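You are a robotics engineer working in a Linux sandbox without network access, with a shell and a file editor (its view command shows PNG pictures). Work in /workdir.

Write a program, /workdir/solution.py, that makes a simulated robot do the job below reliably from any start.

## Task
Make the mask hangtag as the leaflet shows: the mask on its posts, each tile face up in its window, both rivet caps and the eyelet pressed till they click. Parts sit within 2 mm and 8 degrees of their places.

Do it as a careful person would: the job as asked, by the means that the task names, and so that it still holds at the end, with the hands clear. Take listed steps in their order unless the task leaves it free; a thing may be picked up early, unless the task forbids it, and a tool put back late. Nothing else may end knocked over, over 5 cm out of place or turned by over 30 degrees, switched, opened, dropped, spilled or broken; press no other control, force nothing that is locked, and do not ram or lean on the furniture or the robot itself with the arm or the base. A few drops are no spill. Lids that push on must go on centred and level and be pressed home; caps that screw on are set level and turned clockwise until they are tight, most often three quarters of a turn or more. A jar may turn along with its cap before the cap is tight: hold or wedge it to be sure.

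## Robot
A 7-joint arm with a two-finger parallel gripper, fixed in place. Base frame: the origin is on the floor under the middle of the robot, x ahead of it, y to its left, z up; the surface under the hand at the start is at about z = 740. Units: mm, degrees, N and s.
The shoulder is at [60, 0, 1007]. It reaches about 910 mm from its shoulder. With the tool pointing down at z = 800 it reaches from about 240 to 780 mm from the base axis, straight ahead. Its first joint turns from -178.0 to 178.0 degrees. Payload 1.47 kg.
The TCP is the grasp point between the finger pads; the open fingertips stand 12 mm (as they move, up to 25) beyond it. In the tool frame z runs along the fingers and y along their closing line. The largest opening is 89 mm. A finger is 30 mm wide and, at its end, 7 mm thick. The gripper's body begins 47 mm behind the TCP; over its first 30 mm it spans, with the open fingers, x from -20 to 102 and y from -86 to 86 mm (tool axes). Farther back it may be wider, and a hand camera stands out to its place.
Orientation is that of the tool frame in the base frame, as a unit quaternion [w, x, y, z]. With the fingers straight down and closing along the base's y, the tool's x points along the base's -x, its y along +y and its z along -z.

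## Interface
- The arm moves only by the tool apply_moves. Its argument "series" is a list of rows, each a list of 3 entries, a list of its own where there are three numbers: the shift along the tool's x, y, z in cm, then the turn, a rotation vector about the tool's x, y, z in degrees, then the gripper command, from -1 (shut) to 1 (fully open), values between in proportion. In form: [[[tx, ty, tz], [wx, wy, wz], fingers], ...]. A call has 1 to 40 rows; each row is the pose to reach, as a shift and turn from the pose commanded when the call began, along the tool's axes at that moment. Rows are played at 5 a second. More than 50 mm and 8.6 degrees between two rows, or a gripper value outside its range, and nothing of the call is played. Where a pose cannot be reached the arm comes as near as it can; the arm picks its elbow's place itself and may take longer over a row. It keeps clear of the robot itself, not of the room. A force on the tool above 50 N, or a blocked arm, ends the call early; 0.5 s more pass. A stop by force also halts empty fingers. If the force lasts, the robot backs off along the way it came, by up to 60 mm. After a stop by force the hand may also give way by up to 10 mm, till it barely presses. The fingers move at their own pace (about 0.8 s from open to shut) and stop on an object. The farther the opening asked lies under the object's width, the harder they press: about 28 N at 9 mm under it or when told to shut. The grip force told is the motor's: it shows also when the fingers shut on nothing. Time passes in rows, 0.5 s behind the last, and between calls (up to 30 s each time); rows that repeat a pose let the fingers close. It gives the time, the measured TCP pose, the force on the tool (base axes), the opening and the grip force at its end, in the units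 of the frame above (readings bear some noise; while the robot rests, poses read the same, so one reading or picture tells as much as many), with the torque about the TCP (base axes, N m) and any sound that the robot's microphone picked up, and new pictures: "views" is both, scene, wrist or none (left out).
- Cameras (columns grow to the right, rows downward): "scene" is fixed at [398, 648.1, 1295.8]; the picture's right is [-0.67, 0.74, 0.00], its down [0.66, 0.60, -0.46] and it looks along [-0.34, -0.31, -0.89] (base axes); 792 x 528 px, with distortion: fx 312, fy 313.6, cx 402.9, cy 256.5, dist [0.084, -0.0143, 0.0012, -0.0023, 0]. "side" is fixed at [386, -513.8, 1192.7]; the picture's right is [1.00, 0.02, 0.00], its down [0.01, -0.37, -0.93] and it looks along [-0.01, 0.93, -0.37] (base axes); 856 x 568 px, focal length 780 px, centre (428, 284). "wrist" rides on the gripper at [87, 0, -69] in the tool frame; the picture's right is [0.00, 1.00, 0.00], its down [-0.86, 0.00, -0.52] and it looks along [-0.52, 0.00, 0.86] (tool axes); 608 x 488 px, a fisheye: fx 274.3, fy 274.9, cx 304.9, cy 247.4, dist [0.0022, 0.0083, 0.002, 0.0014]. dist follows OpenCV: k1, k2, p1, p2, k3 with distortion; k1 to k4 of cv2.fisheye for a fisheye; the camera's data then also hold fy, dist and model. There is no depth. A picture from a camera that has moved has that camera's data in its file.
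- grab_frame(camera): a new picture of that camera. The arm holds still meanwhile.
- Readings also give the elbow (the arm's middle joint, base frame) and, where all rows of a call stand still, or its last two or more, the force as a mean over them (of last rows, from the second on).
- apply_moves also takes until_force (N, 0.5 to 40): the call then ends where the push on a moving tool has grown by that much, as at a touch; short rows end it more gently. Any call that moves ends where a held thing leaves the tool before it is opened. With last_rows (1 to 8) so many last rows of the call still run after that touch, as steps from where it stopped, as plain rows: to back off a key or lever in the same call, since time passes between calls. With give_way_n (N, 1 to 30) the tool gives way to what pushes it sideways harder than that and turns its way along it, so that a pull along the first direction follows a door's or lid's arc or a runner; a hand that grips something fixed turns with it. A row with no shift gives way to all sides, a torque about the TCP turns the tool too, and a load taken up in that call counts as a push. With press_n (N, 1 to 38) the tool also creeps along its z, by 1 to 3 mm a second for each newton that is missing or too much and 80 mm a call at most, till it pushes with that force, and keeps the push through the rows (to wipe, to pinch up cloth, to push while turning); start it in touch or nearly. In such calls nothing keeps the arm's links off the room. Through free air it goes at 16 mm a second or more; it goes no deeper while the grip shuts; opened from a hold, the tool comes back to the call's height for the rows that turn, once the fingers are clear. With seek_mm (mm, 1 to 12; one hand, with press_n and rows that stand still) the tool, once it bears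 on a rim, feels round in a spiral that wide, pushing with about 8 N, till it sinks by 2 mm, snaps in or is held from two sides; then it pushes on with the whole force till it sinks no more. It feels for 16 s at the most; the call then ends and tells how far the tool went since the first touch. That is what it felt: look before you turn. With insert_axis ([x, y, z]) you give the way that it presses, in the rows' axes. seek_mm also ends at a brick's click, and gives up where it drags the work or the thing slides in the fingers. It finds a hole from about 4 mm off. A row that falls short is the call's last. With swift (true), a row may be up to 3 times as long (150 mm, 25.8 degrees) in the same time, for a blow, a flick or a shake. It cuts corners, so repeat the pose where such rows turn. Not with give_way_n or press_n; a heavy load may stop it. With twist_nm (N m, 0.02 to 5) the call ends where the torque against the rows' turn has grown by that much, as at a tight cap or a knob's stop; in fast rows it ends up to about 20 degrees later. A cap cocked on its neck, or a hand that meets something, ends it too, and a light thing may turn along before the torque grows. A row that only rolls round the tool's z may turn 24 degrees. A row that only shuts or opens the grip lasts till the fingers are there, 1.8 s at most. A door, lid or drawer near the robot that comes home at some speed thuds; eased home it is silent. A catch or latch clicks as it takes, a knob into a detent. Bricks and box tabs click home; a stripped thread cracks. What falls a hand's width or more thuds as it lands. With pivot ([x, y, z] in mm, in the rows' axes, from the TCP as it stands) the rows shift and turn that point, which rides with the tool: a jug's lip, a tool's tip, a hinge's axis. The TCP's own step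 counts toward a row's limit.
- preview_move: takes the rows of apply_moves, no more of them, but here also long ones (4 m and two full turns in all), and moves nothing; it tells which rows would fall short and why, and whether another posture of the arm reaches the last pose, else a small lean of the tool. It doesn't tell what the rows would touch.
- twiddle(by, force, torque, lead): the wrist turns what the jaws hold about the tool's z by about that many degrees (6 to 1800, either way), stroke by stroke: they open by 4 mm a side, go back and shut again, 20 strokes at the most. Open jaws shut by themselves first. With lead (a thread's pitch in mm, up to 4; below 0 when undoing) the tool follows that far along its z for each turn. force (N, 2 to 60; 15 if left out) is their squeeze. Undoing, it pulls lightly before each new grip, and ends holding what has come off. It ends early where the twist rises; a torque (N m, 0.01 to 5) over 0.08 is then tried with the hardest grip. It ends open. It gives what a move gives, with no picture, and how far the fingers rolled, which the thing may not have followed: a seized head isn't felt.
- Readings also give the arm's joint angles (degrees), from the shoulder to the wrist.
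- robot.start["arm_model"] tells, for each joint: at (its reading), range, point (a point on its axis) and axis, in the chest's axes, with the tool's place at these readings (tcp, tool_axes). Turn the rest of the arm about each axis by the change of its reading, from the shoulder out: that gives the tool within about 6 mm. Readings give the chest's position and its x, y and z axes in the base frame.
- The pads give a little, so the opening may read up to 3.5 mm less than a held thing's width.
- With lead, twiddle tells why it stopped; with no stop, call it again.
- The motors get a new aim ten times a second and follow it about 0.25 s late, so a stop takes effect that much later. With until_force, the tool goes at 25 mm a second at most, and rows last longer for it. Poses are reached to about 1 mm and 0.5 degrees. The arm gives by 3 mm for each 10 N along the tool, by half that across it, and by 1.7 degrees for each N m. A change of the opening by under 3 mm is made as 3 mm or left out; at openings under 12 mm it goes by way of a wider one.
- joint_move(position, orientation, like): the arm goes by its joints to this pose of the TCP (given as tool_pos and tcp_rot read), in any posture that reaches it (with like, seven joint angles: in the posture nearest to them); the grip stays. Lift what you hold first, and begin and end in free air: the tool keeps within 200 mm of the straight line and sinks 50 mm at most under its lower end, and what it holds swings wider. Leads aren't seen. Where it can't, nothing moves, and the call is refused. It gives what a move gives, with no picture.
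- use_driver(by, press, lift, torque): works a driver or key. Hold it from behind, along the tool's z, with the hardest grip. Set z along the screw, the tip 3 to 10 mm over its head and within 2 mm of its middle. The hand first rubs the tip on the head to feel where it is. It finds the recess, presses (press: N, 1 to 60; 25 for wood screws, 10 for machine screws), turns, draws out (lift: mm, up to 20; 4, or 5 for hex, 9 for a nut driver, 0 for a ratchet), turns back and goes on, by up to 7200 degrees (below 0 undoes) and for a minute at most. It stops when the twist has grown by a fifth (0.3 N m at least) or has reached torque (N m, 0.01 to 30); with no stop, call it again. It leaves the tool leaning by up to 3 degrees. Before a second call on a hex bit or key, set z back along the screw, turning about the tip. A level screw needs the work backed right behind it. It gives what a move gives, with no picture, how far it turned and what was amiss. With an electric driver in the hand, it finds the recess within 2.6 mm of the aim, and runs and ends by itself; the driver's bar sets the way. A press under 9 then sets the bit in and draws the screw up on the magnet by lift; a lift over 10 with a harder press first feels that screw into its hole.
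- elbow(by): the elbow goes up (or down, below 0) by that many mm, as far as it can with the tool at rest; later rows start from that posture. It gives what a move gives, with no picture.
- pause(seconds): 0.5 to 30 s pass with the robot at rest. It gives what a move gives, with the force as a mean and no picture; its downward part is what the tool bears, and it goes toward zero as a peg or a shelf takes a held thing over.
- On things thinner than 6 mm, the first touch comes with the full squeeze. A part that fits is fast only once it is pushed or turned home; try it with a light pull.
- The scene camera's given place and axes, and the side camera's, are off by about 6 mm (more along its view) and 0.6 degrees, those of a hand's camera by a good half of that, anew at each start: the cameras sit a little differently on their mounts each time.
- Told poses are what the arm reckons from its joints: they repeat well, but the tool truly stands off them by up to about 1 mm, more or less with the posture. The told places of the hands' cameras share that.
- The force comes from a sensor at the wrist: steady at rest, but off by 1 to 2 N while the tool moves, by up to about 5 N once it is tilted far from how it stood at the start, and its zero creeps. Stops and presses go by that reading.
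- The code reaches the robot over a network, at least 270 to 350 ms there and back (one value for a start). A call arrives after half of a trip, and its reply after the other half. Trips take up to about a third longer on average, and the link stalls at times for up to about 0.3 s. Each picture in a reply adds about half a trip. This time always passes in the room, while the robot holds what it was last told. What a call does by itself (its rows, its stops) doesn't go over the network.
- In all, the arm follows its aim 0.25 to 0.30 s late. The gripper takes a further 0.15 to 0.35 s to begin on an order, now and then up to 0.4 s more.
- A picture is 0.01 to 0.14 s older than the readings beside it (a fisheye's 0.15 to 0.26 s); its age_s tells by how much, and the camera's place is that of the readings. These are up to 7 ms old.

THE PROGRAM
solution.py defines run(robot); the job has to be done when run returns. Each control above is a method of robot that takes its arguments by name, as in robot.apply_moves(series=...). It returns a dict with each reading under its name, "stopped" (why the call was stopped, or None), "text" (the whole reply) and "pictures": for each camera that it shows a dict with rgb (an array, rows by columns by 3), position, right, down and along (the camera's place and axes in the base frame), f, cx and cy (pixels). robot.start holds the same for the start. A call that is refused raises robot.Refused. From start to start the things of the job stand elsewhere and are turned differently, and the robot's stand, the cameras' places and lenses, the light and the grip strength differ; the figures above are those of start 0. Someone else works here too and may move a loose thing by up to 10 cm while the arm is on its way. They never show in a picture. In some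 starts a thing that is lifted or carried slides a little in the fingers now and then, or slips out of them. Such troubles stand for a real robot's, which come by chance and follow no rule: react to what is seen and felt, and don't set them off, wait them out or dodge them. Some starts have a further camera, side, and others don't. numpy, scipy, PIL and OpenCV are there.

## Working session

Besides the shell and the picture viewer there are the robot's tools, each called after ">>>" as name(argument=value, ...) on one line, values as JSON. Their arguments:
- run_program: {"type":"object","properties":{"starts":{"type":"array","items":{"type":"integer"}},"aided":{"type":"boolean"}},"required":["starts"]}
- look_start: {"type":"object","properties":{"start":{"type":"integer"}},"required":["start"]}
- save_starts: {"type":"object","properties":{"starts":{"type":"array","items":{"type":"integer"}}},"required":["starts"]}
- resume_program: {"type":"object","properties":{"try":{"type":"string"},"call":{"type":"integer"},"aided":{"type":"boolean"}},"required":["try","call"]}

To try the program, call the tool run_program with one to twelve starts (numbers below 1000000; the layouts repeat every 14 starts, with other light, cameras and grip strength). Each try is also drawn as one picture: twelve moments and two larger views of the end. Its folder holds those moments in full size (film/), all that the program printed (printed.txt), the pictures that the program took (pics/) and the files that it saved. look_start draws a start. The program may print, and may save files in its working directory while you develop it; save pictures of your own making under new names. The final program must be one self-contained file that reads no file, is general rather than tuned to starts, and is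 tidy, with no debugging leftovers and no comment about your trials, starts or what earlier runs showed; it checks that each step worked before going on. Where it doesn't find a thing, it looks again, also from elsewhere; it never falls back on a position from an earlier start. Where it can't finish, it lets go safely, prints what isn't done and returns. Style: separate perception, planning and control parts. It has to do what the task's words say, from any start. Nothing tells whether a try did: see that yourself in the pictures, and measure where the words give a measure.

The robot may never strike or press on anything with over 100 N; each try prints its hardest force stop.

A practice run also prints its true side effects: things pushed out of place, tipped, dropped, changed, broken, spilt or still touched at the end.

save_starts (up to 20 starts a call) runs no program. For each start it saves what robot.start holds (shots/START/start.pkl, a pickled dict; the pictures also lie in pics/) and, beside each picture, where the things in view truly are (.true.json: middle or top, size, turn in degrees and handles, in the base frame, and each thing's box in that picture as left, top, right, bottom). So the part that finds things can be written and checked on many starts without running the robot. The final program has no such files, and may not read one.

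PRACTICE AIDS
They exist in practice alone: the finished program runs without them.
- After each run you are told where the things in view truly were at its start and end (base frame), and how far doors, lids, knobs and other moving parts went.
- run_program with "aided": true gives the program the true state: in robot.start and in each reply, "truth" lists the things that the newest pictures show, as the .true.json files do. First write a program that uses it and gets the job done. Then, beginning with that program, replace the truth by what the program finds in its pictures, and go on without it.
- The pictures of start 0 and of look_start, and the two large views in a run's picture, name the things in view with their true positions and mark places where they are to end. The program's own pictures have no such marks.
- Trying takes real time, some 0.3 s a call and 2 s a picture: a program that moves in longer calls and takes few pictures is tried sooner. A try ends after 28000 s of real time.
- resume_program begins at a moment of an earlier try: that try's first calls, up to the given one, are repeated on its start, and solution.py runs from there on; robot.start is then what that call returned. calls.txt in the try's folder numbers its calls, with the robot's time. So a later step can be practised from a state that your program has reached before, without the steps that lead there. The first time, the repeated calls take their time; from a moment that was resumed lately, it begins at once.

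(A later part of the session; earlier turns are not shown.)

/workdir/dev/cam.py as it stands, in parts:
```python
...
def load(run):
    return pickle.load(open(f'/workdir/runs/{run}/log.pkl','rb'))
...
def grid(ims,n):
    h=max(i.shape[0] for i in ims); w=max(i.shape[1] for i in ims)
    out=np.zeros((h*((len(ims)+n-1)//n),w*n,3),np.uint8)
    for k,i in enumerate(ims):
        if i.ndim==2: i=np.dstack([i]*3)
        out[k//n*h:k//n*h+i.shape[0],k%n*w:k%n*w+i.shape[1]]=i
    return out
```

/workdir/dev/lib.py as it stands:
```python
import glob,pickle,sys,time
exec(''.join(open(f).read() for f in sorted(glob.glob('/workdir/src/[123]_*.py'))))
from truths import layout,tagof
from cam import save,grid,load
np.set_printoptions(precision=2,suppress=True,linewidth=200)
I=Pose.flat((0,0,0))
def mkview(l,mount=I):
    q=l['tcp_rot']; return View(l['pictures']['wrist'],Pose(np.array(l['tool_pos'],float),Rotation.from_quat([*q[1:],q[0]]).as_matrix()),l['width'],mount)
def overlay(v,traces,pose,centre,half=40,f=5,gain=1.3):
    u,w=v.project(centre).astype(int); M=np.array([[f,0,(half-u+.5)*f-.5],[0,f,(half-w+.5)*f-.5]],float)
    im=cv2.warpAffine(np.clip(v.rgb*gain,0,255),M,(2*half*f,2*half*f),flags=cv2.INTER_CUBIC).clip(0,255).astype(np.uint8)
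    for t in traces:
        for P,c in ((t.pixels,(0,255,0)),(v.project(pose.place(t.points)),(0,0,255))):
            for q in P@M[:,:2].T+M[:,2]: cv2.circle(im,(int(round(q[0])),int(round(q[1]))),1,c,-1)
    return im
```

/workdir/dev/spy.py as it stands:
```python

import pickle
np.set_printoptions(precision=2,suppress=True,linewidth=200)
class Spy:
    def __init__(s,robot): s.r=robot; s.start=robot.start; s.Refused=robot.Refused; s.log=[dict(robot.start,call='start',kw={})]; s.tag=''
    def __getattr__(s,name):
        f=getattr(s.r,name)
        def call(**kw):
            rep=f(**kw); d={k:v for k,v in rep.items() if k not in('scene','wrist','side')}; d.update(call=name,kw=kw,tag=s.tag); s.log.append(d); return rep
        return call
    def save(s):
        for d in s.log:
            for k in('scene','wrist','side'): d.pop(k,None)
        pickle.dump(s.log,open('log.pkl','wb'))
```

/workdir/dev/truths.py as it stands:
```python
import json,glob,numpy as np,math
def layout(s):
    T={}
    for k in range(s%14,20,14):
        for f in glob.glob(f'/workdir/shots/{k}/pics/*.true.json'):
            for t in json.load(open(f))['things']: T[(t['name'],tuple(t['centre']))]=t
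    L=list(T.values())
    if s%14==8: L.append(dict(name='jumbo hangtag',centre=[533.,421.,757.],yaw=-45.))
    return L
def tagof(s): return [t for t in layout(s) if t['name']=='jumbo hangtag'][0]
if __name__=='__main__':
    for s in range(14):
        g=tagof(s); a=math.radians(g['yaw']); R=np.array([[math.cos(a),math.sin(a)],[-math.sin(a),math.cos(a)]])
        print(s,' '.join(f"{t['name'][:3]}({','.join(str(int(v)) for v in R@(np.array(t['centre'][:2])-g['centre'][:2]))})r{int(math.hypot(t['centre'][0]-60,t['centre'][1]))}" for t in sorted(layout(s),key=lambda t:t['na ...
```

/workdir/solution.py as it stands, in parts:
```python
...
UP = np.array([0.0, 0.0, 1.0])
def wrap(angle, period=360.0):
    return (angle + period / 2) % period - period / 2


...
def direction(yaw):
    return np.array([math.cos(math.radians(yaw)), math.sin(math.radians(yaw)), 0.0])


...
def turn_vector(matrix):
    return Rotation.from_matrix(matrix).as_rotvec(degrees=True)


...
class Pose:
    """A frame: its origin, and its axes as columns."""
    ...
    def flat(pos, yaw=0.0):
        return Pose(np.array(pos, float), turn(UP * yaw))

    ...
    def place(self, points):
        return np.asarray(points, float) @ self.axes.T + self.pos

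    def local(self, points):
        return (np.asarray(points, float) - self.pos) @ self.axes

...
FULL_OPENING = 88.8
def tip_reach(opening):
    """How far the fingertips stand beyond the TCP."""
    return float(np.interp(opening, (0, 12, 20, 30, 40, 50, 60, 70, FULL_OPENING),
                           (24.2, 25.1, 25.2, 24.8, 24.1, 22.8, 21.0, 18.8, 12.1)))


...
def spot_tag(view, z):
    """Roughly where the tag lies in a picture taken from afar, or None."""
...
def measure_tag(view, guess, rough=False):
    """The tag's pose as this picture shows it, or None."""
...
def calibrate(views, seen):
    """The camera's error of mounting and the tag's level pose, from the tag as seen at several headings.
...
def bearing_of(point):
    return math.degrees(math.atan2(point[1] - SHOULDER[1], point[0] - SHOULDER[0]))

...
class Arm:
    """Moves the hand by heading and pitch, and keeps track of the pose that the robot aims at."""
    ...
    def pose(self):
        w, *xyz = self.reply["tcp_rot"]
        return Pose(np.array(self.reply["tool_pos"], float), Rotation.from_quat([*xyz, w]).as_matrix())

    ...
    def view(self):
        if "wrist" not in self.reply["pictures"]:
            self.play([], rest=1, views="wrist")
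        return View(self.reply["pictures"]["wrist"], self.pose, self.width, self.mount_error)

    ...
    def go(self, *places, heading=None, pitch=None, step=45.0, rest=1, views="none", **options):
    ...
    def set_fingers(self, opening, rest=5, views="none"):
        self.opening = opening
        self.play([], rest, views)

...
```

>>> resume_program(try="005_start0", call=157, aided=true)

```text
start 0: the program ran to its end; ended at 428 s after 21 calls; force stops 0; side effects: mt three is still touched; picture: runs/006_start0/film.png
truly, at the start (base frame, mm): chipboard mask middle [283.0, 509.0, 756.0], turned -45.0 degrees; round tile middle [500.0, 92.0, 745.0], turned 174.0 degrees; square tile middle [433.0, 79.0, 745.0], turned 79.0 degrees; oval tile middle [539.0, 231.0, 745.0], turned 63.0 degrees; oblong tile middle [481.0, 213.0, 745.0], turned 136.0 degrees; arched tile middle [592.0, 131.0, 745.0], turned 61.0 degrees; triangular tile middle [396.0, 187.0, 745.0], turned 113.0 degrees; rivet cap middle [472.0, 259.0, 745.0], turned -121.0 degrees; rivet cap middle [171.0, 306.0, 745.0], turned 133.0 degrees; eyelet middle [162.0, 531.0, 745.0], turned 36.0 degrees; jumbo hangtag middle [392.0, 350.0, 757.0], turned -45.0 degrees
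truly, at the end (base frame, mm): chipboard mask middle [348.0, 335.0, 757.0], turned -45.0 degrees; round tile middle [456.0, 365.0, 757.0], turned 114.0 degrees; square tile middle [437.0, 346.0, 757.0], turned -45.0 degrees; oval tile middle [417.0, 326.0, 757.0], turned -46.0 degrees; oblong tile middle [481.0, 213.0, 745.0], turned 136.0 degrees; arched tile middle [592.0, 131.0, 745.0], turned 61.0 degrees; triangular tile middle [360.0, 269.0, 765.0], turned -44.0 degrees; rivet cap middle [369.0, 356.0, 764.0], turned 161.0 degrees; rivet cap middle [325.0, 312.0, 764.0], turned 20.0 degrees; eyelet middle [162.0, 531.0, 745.0], turned 36.0 degrees; jumbo hangtag middle [392.0, 351.0, 757.0], turned -45.0 degrees; hangtag leaflet middle [609.0, 608.0, 873.0], turned -44.0 degrees
1.6 [151, -22, -113, 141, -34, 35, -69] stopped in row 2: it sank and bears again, or is held from two sides; the commanded pose is now the measured one ['the tool went since the first touch: [-2.2, -1.0, -3.4]']
   d [-1.4 -0.2 -3.9]
9 up t 363.1 [359.  266.5 790.3] yaw -44.82 tilt 1.45 F [0.1 0.3 0.4] 21.6 [148, -21, -110, 142, -32, 36, -71] None 
10 hover (0, 1.5) t 364.6 [360.  268.5 785.8] yaw -44.82 tilt 1.45 F [0.1 0.2 0.5] 21.6 [150, -22, -112, 141, -34, 36, -70] None 
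11 seek t 374.5 [356.9 268.6 782.2] yaw -45.03 tilt 0.94 F [-0.78  0.85  5.17] 21.6 [151, -22, -112, 141, -36, 36, -67] stopped in row 2: it sank and bears again, or is held from two sides; the commanded pose is now the measured one ['the tool went since the first touch: [-3.5, 0.0, -3.4]']
   d [-3.2  1.6 -3.7]
12 up t 376.3 [356.4 268.8 789.7] yaw -45.03 tilt 0.94 F [0.1 0.5 0. ] 21.6 [148, -21, -109, 141, -34, 36, -69] None 
13 hover (-1.5, -1) t 377.8 [358.9 266.3 786.2] yaw -45.03 tilt 0.94 F [0.  0.6 0.2] 21.6 [149, -22, -110, 141, -35, 36, -68] None 
14 seek t 388.4 [358.2 266.3 782.3] yaw -44.92 tilt 1.65 F [0.01 0.32 3.15] 21.6 [149, -23, -111, 142, -36, 35, -68] stopped in row 2: it sank and bears again, or is held from two sides; the commanded pose is now the measured one ['the tool went since the first touch: [-0.5, 0.1, -3.3]']
   d [-1.9 -0.7 -3.6]
15 up t 390.2 [358.5 266.2 790.1] yaw -44.92 tilt 1.49 F [0.2 0.3 0.1] 21.6 [146, -22, -108, 142, -35, 36, -69] None 
16 hover (-0.7, 0.7) t 391.7 [359.5 268.3 786. ] yaw -44.92 tilt 1.65 F [0.1 0.3 0.1] 21.6 [148, -23, -110, 141, -36, 36, -68] None 
17 seek t 409.3 [358.9 266.7 781.8] yaw -45.54 tilt 1.34 F [-0.1   1.72  8.02] 21.6 [148, -25, -110, 141, -39, 37, -65] None ['the tool went since the first touch: [-0.8, -1.6, -3.4]']
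   d [-1.2 -0.3 -4.1]
18 up t 411.2 [359.7 263.4 786.7] yaw -44.92 tilt 1.28 F [0.2 0.3 0.1] 21.6 [146, -25, -108, 141, -38, 38, -66] None 
19 hover (1.0, 1.0) t 412.7 [361.  268.1 786.5] yaw -44.92 tilt 1.28 F [0.3 0.2 0. ] 21.6 [148, -25, -109, 140, -39, 38, -66] None 
20 seek t 426.1 [359.1 269.5 782.3] yaw -44.20 tilt 1.91 F [ 0.84 -0.36  8.17] 21.6 [149, -28, -110, 139, -41, 40, -65] stopped in row 2: it sank and bears again, or is held from two sides; the commanded pose is now the measured one ['the tool went since the first touch: [-2.0, 1.1, -3.2]']
   d [-1.   2.5 -3.6]
21 up t 427.9 [359.2 269.7 789.7] yaw -44.20 tilt 1.91 F [-0.1 -0.1  0.3] 21.6 [147, -27, -107, 139, -39, 41, -66] None
```

```bash
cd /workdir; head -14 runs/006_start0/printed.txt | cut -c1-330; python3 - <<'E'
import sys; sys.path.insert(0,'dev')
from lib import *
L=load('006_start0'); ims=[]
for l in L[1:]:
    if l['pictures']:
        v=mkview(l); ims.append(overlay(v,[],I,np.array([358,267,760.]),half=60,f=3.5,gain=1.6) if 0 else cv2.resize(np.clip(v.rgb[170:330,215:395]*1.7,0,255).astype(np.uint8),None,fx=2.6,fy=2.6,interpolation=cv2.INTER_CUBIC))
save('a.png',grid(ims,3))
E
```

```text
0 start t 327.9 [360.1 267.  785.9] yaw -45.18 tilt 0.11 F [ 0.  -0.3  3.6] 21.6 [151, -22, -112, 141, -36, 36, -67] None 
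2 elbow t 330.5 [360.  266.5 814.4] yaw -45.18 tilt 0.11 F [0.4 0.  0.3] 21.6 [143, -14, -102, 142, -22, 38, -77] None ['out of reach, approached as far as the arm can: row 1']
[154.0, -7.1, 1289.2]
3 back t 332.2 [360.2 266.7 785.6] yaw -45.18 tilt 0.00 F [ 0.1 -0.8  3.3] 21.6 [155, -18, -116, 142, -30, 34, -72] None 
4 hover (0, 0) t 333.5 [360.2 266.7 785.6] yaw -45.18 tilt 0.00 F [ 0.08 -0.87  3.33] 21.6 [155, -18, -116, 142, -30, 34, -72] None 
5 seek t 346.0 [359.7 268.5 782.2] yaw -44.56 tilt 1.17 F [ 0.46 -0.95  8.12] 21.6 [154, -21, -115, 141, -32, 35, -70] stopped in row 2: it sank and bears again, or is held from two sides; the commanded pose is now the measured one ['the tool went since the first touch: [-0.5, 1.7, -3.3]']
   d [-0.4  1.5 -3.7]
6 up t 347.9 [359.9 268.5 789.6] yaw -44.56 tilt 1.17 F [0.4 0.4 0.1] 21.6 [152, -20, -112, 141, -31, 36, -72] None 
7 hover (1.0, 0) t 349.3 [360.6 267.3 785.9] yaw -44.56 tilt 1.17 F [0.2 0.  0.1] 21.6 [152, -20, -113, 141, -32, 36, -71] None 
8 seek t 361.3 [358.7 266.8 782. ] yaw -44.82 tilt 1.45 F [-0.56 -1.43  8.03] 21.6 [151, -22, -113, 141, -34, 35, -69] stopped in row 2: it sank and bears again, or is held from two sides; the commanded pose is now the measured one ['the tool went since the first touch: [-2.2, -1.0, -3.4]']
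   d [-1.4 -0.2 -3.9]
9 up t 363.1 [359.  266.5 790.3] yaw -44.82 tilt 1.45 F [0.1 0.3 0.4] 21.6 [148, -21, -110, 142, -32, 36, -71] None 
10 hover (0, 1.5) t 364.6 [360.  268.5 785.8] yaw -44.82 tilt 1.45 F [0.1 0.2 0.5] 21.6 [150, -22, -112, 141, -34, 36, -70] None 
11 seek t 374.5 [356.9 268.6 782.2] yaw -45.03 tilt 0.94 F [-0.78  0.85  5.17] 21.6 [151, -22, -112, 141, -36, 36, -67] stopped in row 2: it sank and bears again, or is held from two sides; the commanded pose is now the measured one ['the tool went since the first touch: [-3.5, 0.0, -3.4]']
```

View /workdir/v/a.png

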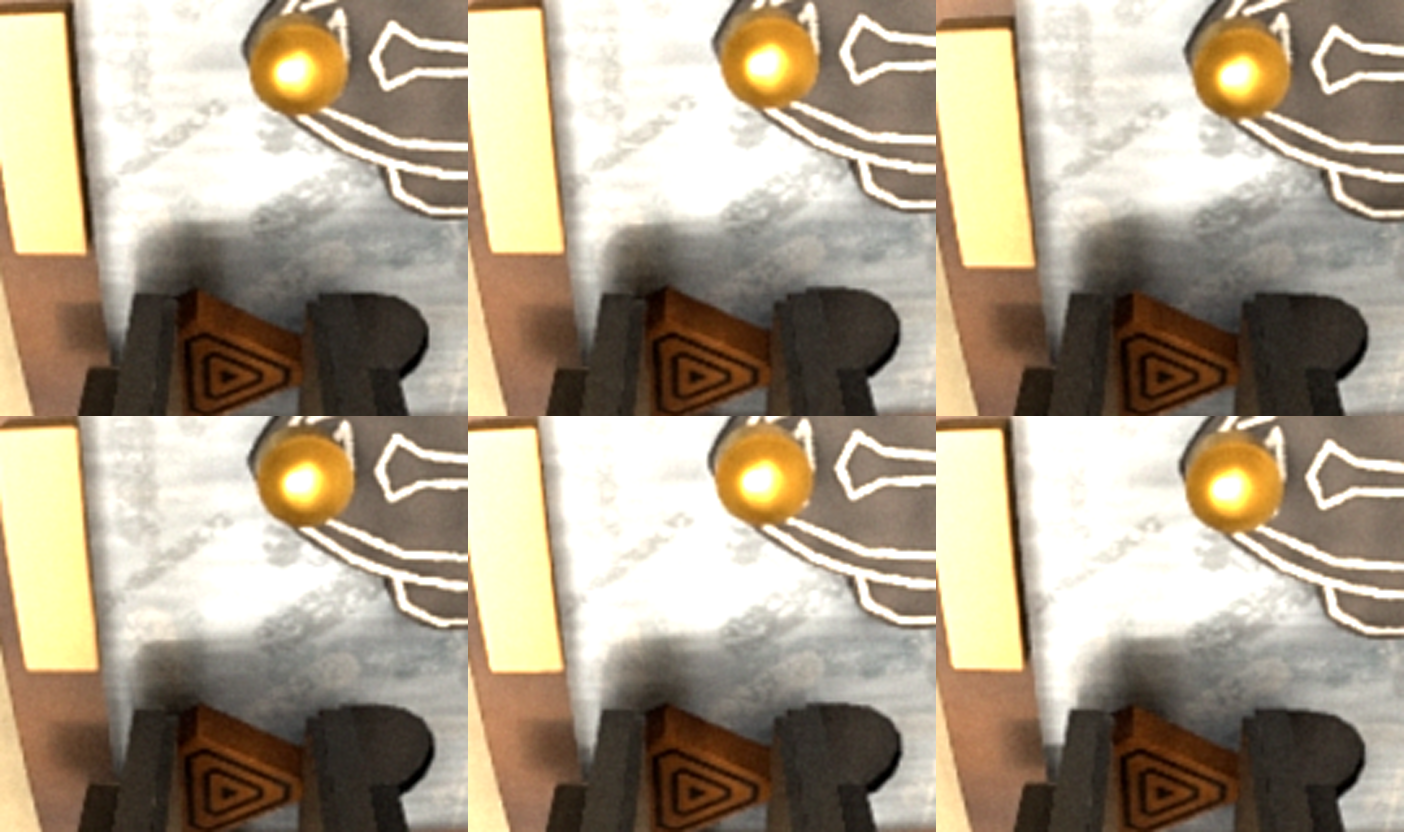

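```bash
cd /workdir; cat > dev/e6.py <<'E'
def run(robot):
    spy=Spy(robot)
    try: work(spy)
    finally: spy.save()
def quat(axes):
    x,y,z,w=Rotation.from_matrix(axes).as_quat(); return [w,x,y,z]
def work(robot):
    a=Arm(robot); T={}
    def note():
        for t in a.reply.get('truth',[]):
            if not any(k[0]==t['name'] and np.hypot(k[1]-t['centre'][0],k[2]-t['centre'][1])<8 for k in T): T[(t['name'],*t['centre'][:2])]=t
    def say(t):
        r=a.reply; print(len(robot.log)-1,t,'t',r['time_s'],'err',a.pose.pos-a.aim.pos,'rot',turn_vector(a.pose.axes@a.aim.axes.T),[round(x) for x in r['joint angles']],r['stopped'] or '',[l for l in r['text'].split('\n') if not any(l.startswith(k) for k in('time_s','tool_pos','tcp_rot','wrist_','mean force','width','gripper_f','joint','elbow','chest','stopped in row'))] or '')
    def tidy():
        if abs(a.reply['joint angles'][2])>20:
            say('before'); b=bearing_of(a.aim.pos)
            try:
                a.reply=robot.joint_move(position=a.aim.pos.tolist(),orientation=quat(a.aim.axes),like=[b,15,0,120,0,45,-180-(a.heading-b)]); say('tidied')
            except robot.Refused as e: print('refused',e)
    note()
    tag=spot_tag(a.view(),755); V=[];S=[]
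    a.go([*(tag.pos[:2]-40),900])
    for rel in(-50,-115,-180):
        robot.tag='cal'
        h=bearing_of(tag.pos)+rel; a.go(tag.pos+direction(h)*30+UP*90,heading=h,rest=2,views='wrist'); V.append(a.view()); S.append(measure_tag(V[-1],tag,True)); note()
    m,tag=calibrate(V,S); tidy()
    a.set_fingers(20); a.go(tag.place([0,30,32])); a.go(tag.place([0,30,15]),step=1,rest=0,until_force=2); say('touch tag')
    z=a.pose.pos[2]-tip_reach(20); print('tag z',z,'seen',tag.pos[2])
    a.mount_error=Pose(m.pos+V[0].told.axes.T@[0,0,z-tag.pos[2]],m.axes); tag=Pose.flat([*tag.pos[:2],z],tag.yaw); print(a.mount_error.pos,turn_vector(m.axes))
    robot.log[0]['cal']=(a.mount_error.pos,a.mount_error.axes,tag.pos,tag.yaw)
    a.go(a.aim.pos+UP*80); a.opening=FULL_OPENING
    h=a.heading+wrap(tag.yaw-90-a.heading)
    for x,y in [(-90,80),(-270,80),(-270,-90),(-90,-90),(90,-90),(270,-90),(270,80),(90,80)]:
        robot.tag='survey'
        a.go(tag.place([x,y-87,106]),heading=h,rest=2,views='wrist'); note(); say('station'); tidy()
    for t in sorted(T.values(),key=lambda t:tag.local(t['centre'])[0]):
        if t['name'] in('jumbo hangtag','hangtag leaflet') or abs(tag.local(t['centre'])[0])>450: continue
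        robot.tag='hover '+t['name']; P=np.array([*t['centre'][:2],825.]); b=bearing_of(P); r=np.hypot(P[0]-60,P[1])
        h=b+(-180 if tag.local(P)[1]<20 or abs(tag.local(P)[0])>330 else -90)
        if r>700: P-=direction(b)*(r-700)
        a.go(P,heading=h,rest=2,views='wrist'); say(t['name']); tidy()
    robot.log[0]['T']=list(T.values())
    robot.tag='far'
    P=tag.place([-330,-100,100]); b=bearing_of(P); a.go(np.array([60,0,850])+direction(b)*600,heading=b-90); tidy()
    a.go(np.array([60,0,850])+direction(b)*800); say('far'); a.go(np.array([60,0,850])+direction(b)*600); say('back')
E
cat src/[1234]_*.py dev/spy.py dev/e6.py > solution.py
```

```text
(no output)
```

>>> run_program(starts=[1,2], aided=true)

```text
start 1: the program ran to its end; ended at 83 s after 34 calls; force stops 0; side effects: none; picture: runs/007_start1/film.png
truly, at the start (base frame, mm): chipboard mask middle [246.0, 624.0, 756.0], turned -40.0 degrees; round tile middle [433.0, 330.0, 745.0], turned -129.0 degrees; square tile middle [528.0, 287.0, 745.0], turned -116.0 degrees; oval tile middle [537.0, 375.0, 745.0], turned 36.0 degrees; oblong tile middle [214.0, 344.0, 745.0], turned -114.0 degrees; arched tile middle [262.0, 515.0, 745.0], turned -82.0 degrees; triangular tile middle [343.0, 203.0, 745.0], turned -96.0 degrees; rivet cap middle [388.0, 319.0, 745.0], turned -125.0 degrees; rivet cap middle [285.0, 716.0, 745.0], turned 1.0 degrees; eyelet middle [183.0, 535.0, 745.0], turned 137.0 degrees; jumbo hangtag middle [357.0, 456.0, 757.0], turned -45.0 degrees
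truly, at the end (base frame, mm): chipboard mask middle [246.0, 624.0, 756.0], turned -40.0 degrees; round tile middle [433.0, 330.0, 745.0], turned -129.0 degrees; square tile middle [528.0, 287.0, 745.0], turned -116.0 degrees; oval tile middle [537.0, 375.0, 745.0], turned 36.0 degrees; oblong tile middle [214.0, 344.0, 745.0], turned -114.0 degrees; arched tile middle [262.0, 515.0, 745.0], turned -82.0 degrees; triangular tile middle [343.0, 203.0, 745.0], turned -96.0 degrees; rivet cap middle [388.0, 319.0, 745.0], turned -125.0 degrees; rivet cap middle [285.0, 716.0, 745.0], turned 1.0 degrees; eyelet middle [183.0, 535.0, 745.0], turned 137.0 degrees; jumbo hangtag middle [357.0, 456.0, 757.0], turned -45.0 degrees
0.  ] rot [0.   0.   0.12] [71, -2, 3, 138, 0, 44, 30]  
14 station t 33.0 err [-0.55 -0.11 -0.6 ] rot [0.   0.   0.12] [64, -13, -15, 149, -5, 43, 8]  
15 station t 35.3 err [ 0.01 -0.29 -0.3 ] rot [ 0.    0.   -0.03] [52, -7, -30, 143, -5, 43, -20]  
15 before t 35.3 err [ 0.01 -0.29 -0.3 ] rot [ 0.    0.   -0.03] [52, -7, -30, 143, -5, 43, -20]  
16 tidied t 37.1 err [ 0.51 -0.09  0.  ] rot [0.   0.   0.12] [22, -6, -1, 143, 0, 43, -24]  
17 station t 39.1 err [-0.12  0.23 -0.2 ] rot [ 0.    0.   -0.03] [26, 22, 2, 107, -1, 52, -16]  
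18 station t 41.5 err [ 0.42  0.3  -0.3 ] rot [0.   0.   0.12] [39, 18, 9, 113, -4, 50, 5]  
19 rivet cap t 45.9 err [-0.15  0.2  -0.1 ] rot [-0.23  0.03 -0.16] [60, 61, 28, 51, -26, 73, -80]  
19 before t 45.9 err [-0.15  0.2  -0.1 ] rot [-0.23  0.03 -0.16] [60, 61, 28, 51, -26, 73, -80]  
20 tidied t 47.6 err [0.45 0.2  0.5 ] rot [-0.02 -0.11  0.08] [72, 58, 2, 52, -2, 70, -89]  
21 chipboard mask t 49.2 err [-0.3 -0.4  0.1] rot [-0.13 -0.1   0.05] [71, 44, 3, 77, -3, 59, -89]  
22 eyelet t 52.8 err [ 0.2  0.3 -0.3] rot [-0.02 -0.16 -0.04] [88, 25, -12, 108, 7, 47, -5]  
23 arched tile t 54.6 err [ 0.6 -0.3 -0.3] rot [-0.12 -0.22 -0.09] [84, 27, -17, 107, 10, 48, -7]  
24 oblong tile t 56.8 err [-0.3  0.  -0.7] rot [ 0.16 -0.03  0.03] [85, -3, -19, 147, -2, 36, 2]  
25 rivet cap t 59.0 err [0.  0.1 0.6] rot [ 0.06  0.15 -0.05] [74, 12, -30, 130, 9, 40, -7]  
25 before t 59.0 err [0.  0.1 0.6] rot [ 0.06  0.15 -0.05] [74, 12, -30, 130, 9, 40, -7]  
26 tidied t 60.8 err [ 0.4  0.  -0.2] rot [-0.04  0.11 -0.  ] [44, 10, 1, 130, 0, 40, 0]  
27 round tile t 62.4 err [ 0.   0.2 -0.5] rot [-0.04  0.11  0.08] [42, 17, 0, 121, 0, 42, 0]  
28 triangular tile t 64.6 err [-0.1 -0.2 -0.4] rot [-0.11 -0.04  0.09] [38, -8, -3, 153, -1, 36, 1]  
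29 oval tile t 68.3 err [ 0.3 -0.4  0.3] rot [-0.1   0.05 -0.28] [32, 35, 8, 92, -6, 53, -86]  
30 square tile t 72.3 err [-0.4 -0.2 -0.1] rot [-0.05 -0.25  0.17] [42, 25, -11, 109, 6, 46, -4]  
31 before t 77.3 err [-0.57 -0.37 -0.4 ] rot [-0.23 -0.12  0.21] [72, 34, 23, 93, -16, 57, -80]  
32 tidied t 78.7 err [-0.07  0.13 -0.1 ] rot [-0.23 -0.12  0.09] [88, 32, 3, 93, -2, 55, -89]  
33 far t 80.5 err [  0.61 -82.06  -0.5 ] rot [-0.11 -0.23  0.09] [90, 70, 4, 26, -4, 84, -89]  ['out of reach, approached as far as the arm can: row 4 (row 4: the arm is stretched; short by 42.0 mm and 0.0 degrees)']
34 back t 82.8 err [  1.23 -82.37  -0.4 ] rot [ 0.23  0.12 -0.02] [88, 17, 3, 116, -1, 47, -89]

start 2: the program ran to its end; ended at 85 s after 33 calls; force stops 0; side effects: none; picture: runs/007_start2/film.png
truly, at the start (base frame, mm): chipboard mask middle [323.0, 546.0, 756.0], turned -41.0 degrees; round tile middle [543.0, 295.0, 745.0], turned 61.0 degrees; square tile middle [478.0, 99.0, 745.0], turned 126.0 degrees; oval tile middle [450.0, 226.0, 745.0], turned -54.0 degrees; oblong tile middle [619.0, 123.0, 745.0], turned -129.0 degrees; arched tile middle [701.0, 101.0, 745.0], turned 15.0 degrees; triangular tile middle [488.0, 284.0, 745.0], turned -112.0 degrees; rivet cap middle [400.0, 583.0, 745.0], turned -180.0 degrees; rivet cap middle [251.0, 624.0, 745.0], turned -12.0 degrees; eyelet middle [225.0, 430.0, 745.0], turned 149.0 degrees; jumbo hangtag middle [428.0, 386.0, 757.0], turned -45.0 degrees
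truly, at the end (base frame, mm): chipboard mask middle [323.0, 546.0, 756.0], turned -41.0 degrees; round tile middle [543.0, 295.0, 745.0], turned 61.0 degrees; square tile middle [478.0, 99.0, 745.0], turned 126.0 degrees; oval tile middle [450.0, 226.0, 745.0], turned -54.0 degrees; oblong tile middle [619.0, 123.0, 745.0], turned -129.0 degrees; arched tile middle [701.0, 101.0, 745.0], turned 15.0 degrees; triangular tile middle [488.0, 284.0, 745.0], turned -112.0 degrees; rivet cap middle [400.0, 583.0, 745.0], turned -180.0 degrees; rivet cap middle [251.0, 624.0, 745.0], turned -12.0 degrees; eyelet middle [225.0, 430.0, 745.0], turned 149.0 degrees; jumbo hangtag middle [428.0, 386.0, 757.0], turned -45.0 degrees; wooden hand grip middle [-63.0, 826.0, 771.0], turned 47.0 degrees; knurled nut middle [-22.0, 912.0, 748.0], turned -45.0 degrees
ot [ 0.19 -0.17  0.04] [76, -10, -15, 146, -4, 43, 19]  
13 station t 32.0 err [ 0.32 -0.98 -0.4 ] rot [ 0.19 -0.17  0.04] [66, -13, -34, 148, -10, 43, -5]  
13 before t 32.0 err [ 0.32 -0.98 -0.4 ] rot [ 0.19 -0.17  0.04] [66, -13, -34, 148, -10, 43, -5]  
14 tidied t 34.0 err [-0.18 -0.48  0.  ] rot [-0.11 -0.04 -0.06] [32, -11, 1, 147, 0, 43, -12]  
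15 station t 36.2 err [0.34 0.   0.  ] rot [-0.11 -0.04 -0.06] [20, 3, -11, 132, 1, 45, -36]  
16 station t 38.5 err [-0.48  0.2   0.1 ] rot [-0.21 -0.09 -0.06] [24, 28, -6, 97, 3, 55, -28]  
17 station t 40.9 err [-0.4  -0.18 -0.2 ] rot [-0.21 -0.09 -0.06] [38, 19, -1, 111, 0, 50, -9]  
18 rivet cap t 45.3 err [-0.4  0.   0. ] rot [ 0.24  0.08 -0.  ] [58, 46, 23, 76, -19, 61, -80]  
18 before t 45.3 err [-0.4  0.   0. ] rot [ 0.24  0.08 -0.  ] [58, 46, 23, 76, -19, 61, -80]  
19 tidied t 47.0 err [ 0.5 -0.4  0.2] rot [-0.19  0.26 -0.  ] [71, 44, 3, 76, -2, 60, -89]  
20 chipboard mask t 48.9 err [ 0.1 -0.2 -0.3] rot [-0.22  0.05  0.07] [64, 35, 1, 92, -1, 53, -90]  
21 eyelet t 52.6 err [-0.3  0.1  0.1] rot [ 0.09  0.06 -0.1 ] [80, 11, -12, 130, 4, 40, -2]  
22 rivet cap t 56.4 err [ 0.1  0.2 -0.4] rot [-0.22  0.06  0.12] [59, 50, 1, 66, -1, 64, -90]  
23 triangular tile t 60.9 err [-0.3 -0.1 -0.3] rot [ 0.18 -0.19 -0.1 ] [60, 21, -28, 117, 14, 44, -10]  
23 before t 60.9 err [-0.3 -0.1 -0.3] rot [ 0.18 -0.19 -0.1 ] [60, 21, -28, 117, 14, 44, -10]  
24 tidied t 62.8 err [-0.6 -0.1  0. ] rot [ 0.07 -0.22 -0.21] [33, 19, 1, 118, 0, 43, 0]  
25 oval tile t 64.6 err [-0.1  0.1 -0.4] rot [ 0.03 -0.11  0.18] [31, 9, -1, 132, 0, 39, 0]  
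26 round tile t 66.7 err [-0.2  0.1 -0.6] rot [-0.03  0.11 -0.09] [31, 28, 0, 104, 0, 48, 0]  
27 square tile t 69.2 err [-0.2 -0.3  0.1] rot [0.21 0.14 0.12] [20, 6, -7, 136, 2, 38, -1]  
28 oblong tile t 71.5 err [-0.2  0.5 -0.2] rot [-0.01  0.11  0.11] [18, 29, -6, 102, 4, 49, -3]  
29 arched tile t 73.3 err [-0.5 -0.1  0.4] rot [-0.11 -0.01 -0.01] [14, 44, -7, 78, 5, 59, -3]  
30 before t 78.9 err [-0.46  0.1   0.1 ] rot [ 0.    0.   -0.03] [57, 36, 34, 92, -23, 58, -76]  
31 tidied t 80.6 err [-0.46 -0.    0.4 ] rot [-0.11  0.01  0.08] [81, 32, 3, 93, -2, 56, -89]  
32 far t 82.8 err [ -9.61 -80.97  -0.6 ] rot [ 0.    0.   -0.03] [83, 71, 1, 24, -1, 85, -90]  ['out of reach, approached as far as the arm can: row 4 (row 4: the arm is stretched; short by 41.0 mm and 0.0 degrees)']
33 back t 85.3 err [ -9.66 -81.3   -0.1 ] rot [ 0.    0.   -0.03] [80, 17, 3, 115, -1, 48, -89]
```

```bash
cd /workdir; ls runs; cut -c1-220 runs/007_start1/printed.txt
```

```text
002_start0
003_start0
004_start0
005_start0
006_start0
007_start1
007_start2
4 before t 10.8 err [0.19 0.13 0.  ] rot [0.15 0.21 0.15] [77, 18, -21, 116, 9, 47, -7]  
5 tidied t 12.6 err [-0.01  0.13  0.1 ] rot [0.   0.   0.25] [57, 17, 0, 116, 0, 46, 0]  
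8 touch tag t 20.6 err [ 0.08 -0.03 -0.  ] rot [0.1  0.05 0.25] [56, 34, 0, 103, 0, 44, -1] stopped in row 16: the force on the tool changed by as much as was asked; the commanded pose now lies on the row's line, as far 
tag z 755.0 seen 762.4954993035612
[1.01 1.22 9.6 ] [-0.26  0.01 -0.07]
10 station t 24.0 err [ 0.05  0.28 -0.4 ] rot [ 0.02  0.26 -0.03] [65, 24, 2, 103, 0, 53, 22]  
11 station t 26.4 err [-0.12  0.25 -0.1 ] rot [ 0.02  0.26 -0.03] [78, 42, 5, 75, -3, 64, 38]  
12 station t 28.6 err [ 0.21 -0.26 -0.5 ] rot [ 0.02  0.26 -0.03] [84, 17, 9, 113, -3, 49, 50]  
13 station t 30.8 err [-0.32 -0.44  0.  ] rot [0.   0.   0.12] [71, -2, 3, 138, 0, 44, 30]  
14 station t 33.0 err [-0.55 -0.11 -0.6 ] rot [0.   0.   0.12] [64, -13, -15, 149, -5, 43, 8]  
15 station t 35.3 err [ 0.01 -0.29 -0.3 ] rot [ 0.    0.   -0.03] [52, -7, -30, 143, -5, 43, -20]  
15 before t 35.3 err [ 0.01 -0.29 -0.3 ] rot [ 0.    0.   -0.03] [52, -7, -30, 143, -5, 43, -20]  
16 tidied t 37.1 err [ 0.51 -0.09  0.  ] rot [0.   0.   0.12] [22, -6, -1, 143, 0, 43, -24]  
17 station t 39.1 err [-0.12  0.23 -0.2 ] rot [ 0.    0.   -0.03] [26, 22, 2, 107, -1, 52, -16]  
18 station t 41.5 err [ 0.42  0.3  -0.3 ] rot [0.   0.   0.12] [39, 18, 9, 113, -4, 50, 5]  
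19 rivet cap t 45.9 err [-0.15  0.2  -0.1 ] rot [-0.23  0.03 -0.16] [60, 61, 28, 51, -26, 73, -80]  
19 before t 45.9 err [-0.15  0.2  -0.1 ] rot [-0.23  0.03 -0.16] [60, 61, 28, 51, -26, 73, -80]  
20 tidied t 47.6 err [0.45 0.2  0.5 ] rot [-0.02 -0.11  0.08] [72, 58, 2, 52, -2, 70, -89]  
21 chipboard mask t 49.2 err [-0.3 -0.4  0.1] rot [-0.13 -0.1   0.05] [71, 44, 3, 77, -3, 59, -89]  
22 eyelet t 52.8 err [ 0.2  0.3 -0.3] rot [-0.02 -0.16 -0.04] [88, 25, -12, 108, 7, 47, -5]  
23 arched tile t 54.6 err [ 0.6 -0.3 -0.3] rot [-0.12 -0.22 -0.09] [84, 27, -17, 107, 10, 48, -7]  
24 oblong tile t 56.8 err [-0.3  0.  -0.7] rot [ 0.16 -0.03  0.03] [85, -3, -19, 147, -2, 36, 2]  
25 rivet cap t 59.0 err [0.  0.1 0.6] rot [ 0.06  0.15 -0.05] [74, 12, -30, 130, 9, 40, -7]  
25 before t 59.0 err [0.  0.1 0.6] rot [ 0.06  0.15 -0.05] [74, 12, -30, 130, 9, 40, -7]  
26 tidied t 60.8 err [ 0.4  0.  -0.2] rot [-0.04  0.11 -0.  ] [44, 10, 1, 130, 0, 40, 0]  
27 round tile t 62.4 err [ 0.   0.2 -0.5] rot [-0.04  0.11  0.08] [42, 17, 0, 121, 0, 42, 0]  
28 triangular tile t 64.6 err [-0.1 -0.2 -0.4] rot [-0.11 -0.04  0.09] [38, -8, -3, 153, -1, 36, 1]  
29 oval tile t 68.3 err [ 0.3 -0.4  0.3] rot [-0.1   0.05 -0.28] [32, 35, 8, 92, -6, 53, -86]  
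30 square tile t 72.3 err [-0.4 -0.2 -0.1] rot [-0.05 -0.25  0.17] [42, 25, -11, 109, 6, 46, -4]  
31 before t 77.3 err [-0.57 -0.37 -0.4 ] rot [-0.23 -0.12  0.21] [72, 34, 23, 93, -16, 57, -80]  
32 tidied t 78.7 err [-0.07  0.13 -0.1 ] rot [-0.23 -0.12  0.09] [88, 32, 3, 93, -2, 55, -89]  
33 far t 80.5 err [  0.61 -82.06  -0.5 ] rot [-0.11 -0.23  0.09] [90, 70, 4, 26, -4, 84, -89]  ['out of reach, approached as far as the arm can: row 4 (row 4: the arm is stretched; short by 42.0 mm and 0.0 degrees)']
34 back t 82.8 err [  1.23 -82.37  -0.4 ] rot [ 0.23  0.12 -0.02] [88, 17, 3, 116, -1, 47, -89]  
```

```bash
cd /workdir; python3 - <<'E'
s=open('dev/e6.py').read()
s=s.replace("        r=a.reply; print(len(robot.log)-1,t,'t'","        r=a.reply\n        if r['stopped'] and t!='touch tag' or 'reach' in r['text']: print(len(robot.log)-1,t,'t'")
s=s.replace("a.go(tag.place([0,30,32])); a.go(tag.place([0,30,15]),step=1,rest=0,until_force=2)","a.go(tag.place([0,30,43])); a.go(tag.place([0,30,8]),step=1,rest=0,until_force=2)")
s=s[:s.index("    robot.tag='far'")]
open('dev/e6.py','w').write(s)
E
cat src/[1234]_*.py dev/spy.py dev/e6.py > solution.py
```

```text
(no output)
```

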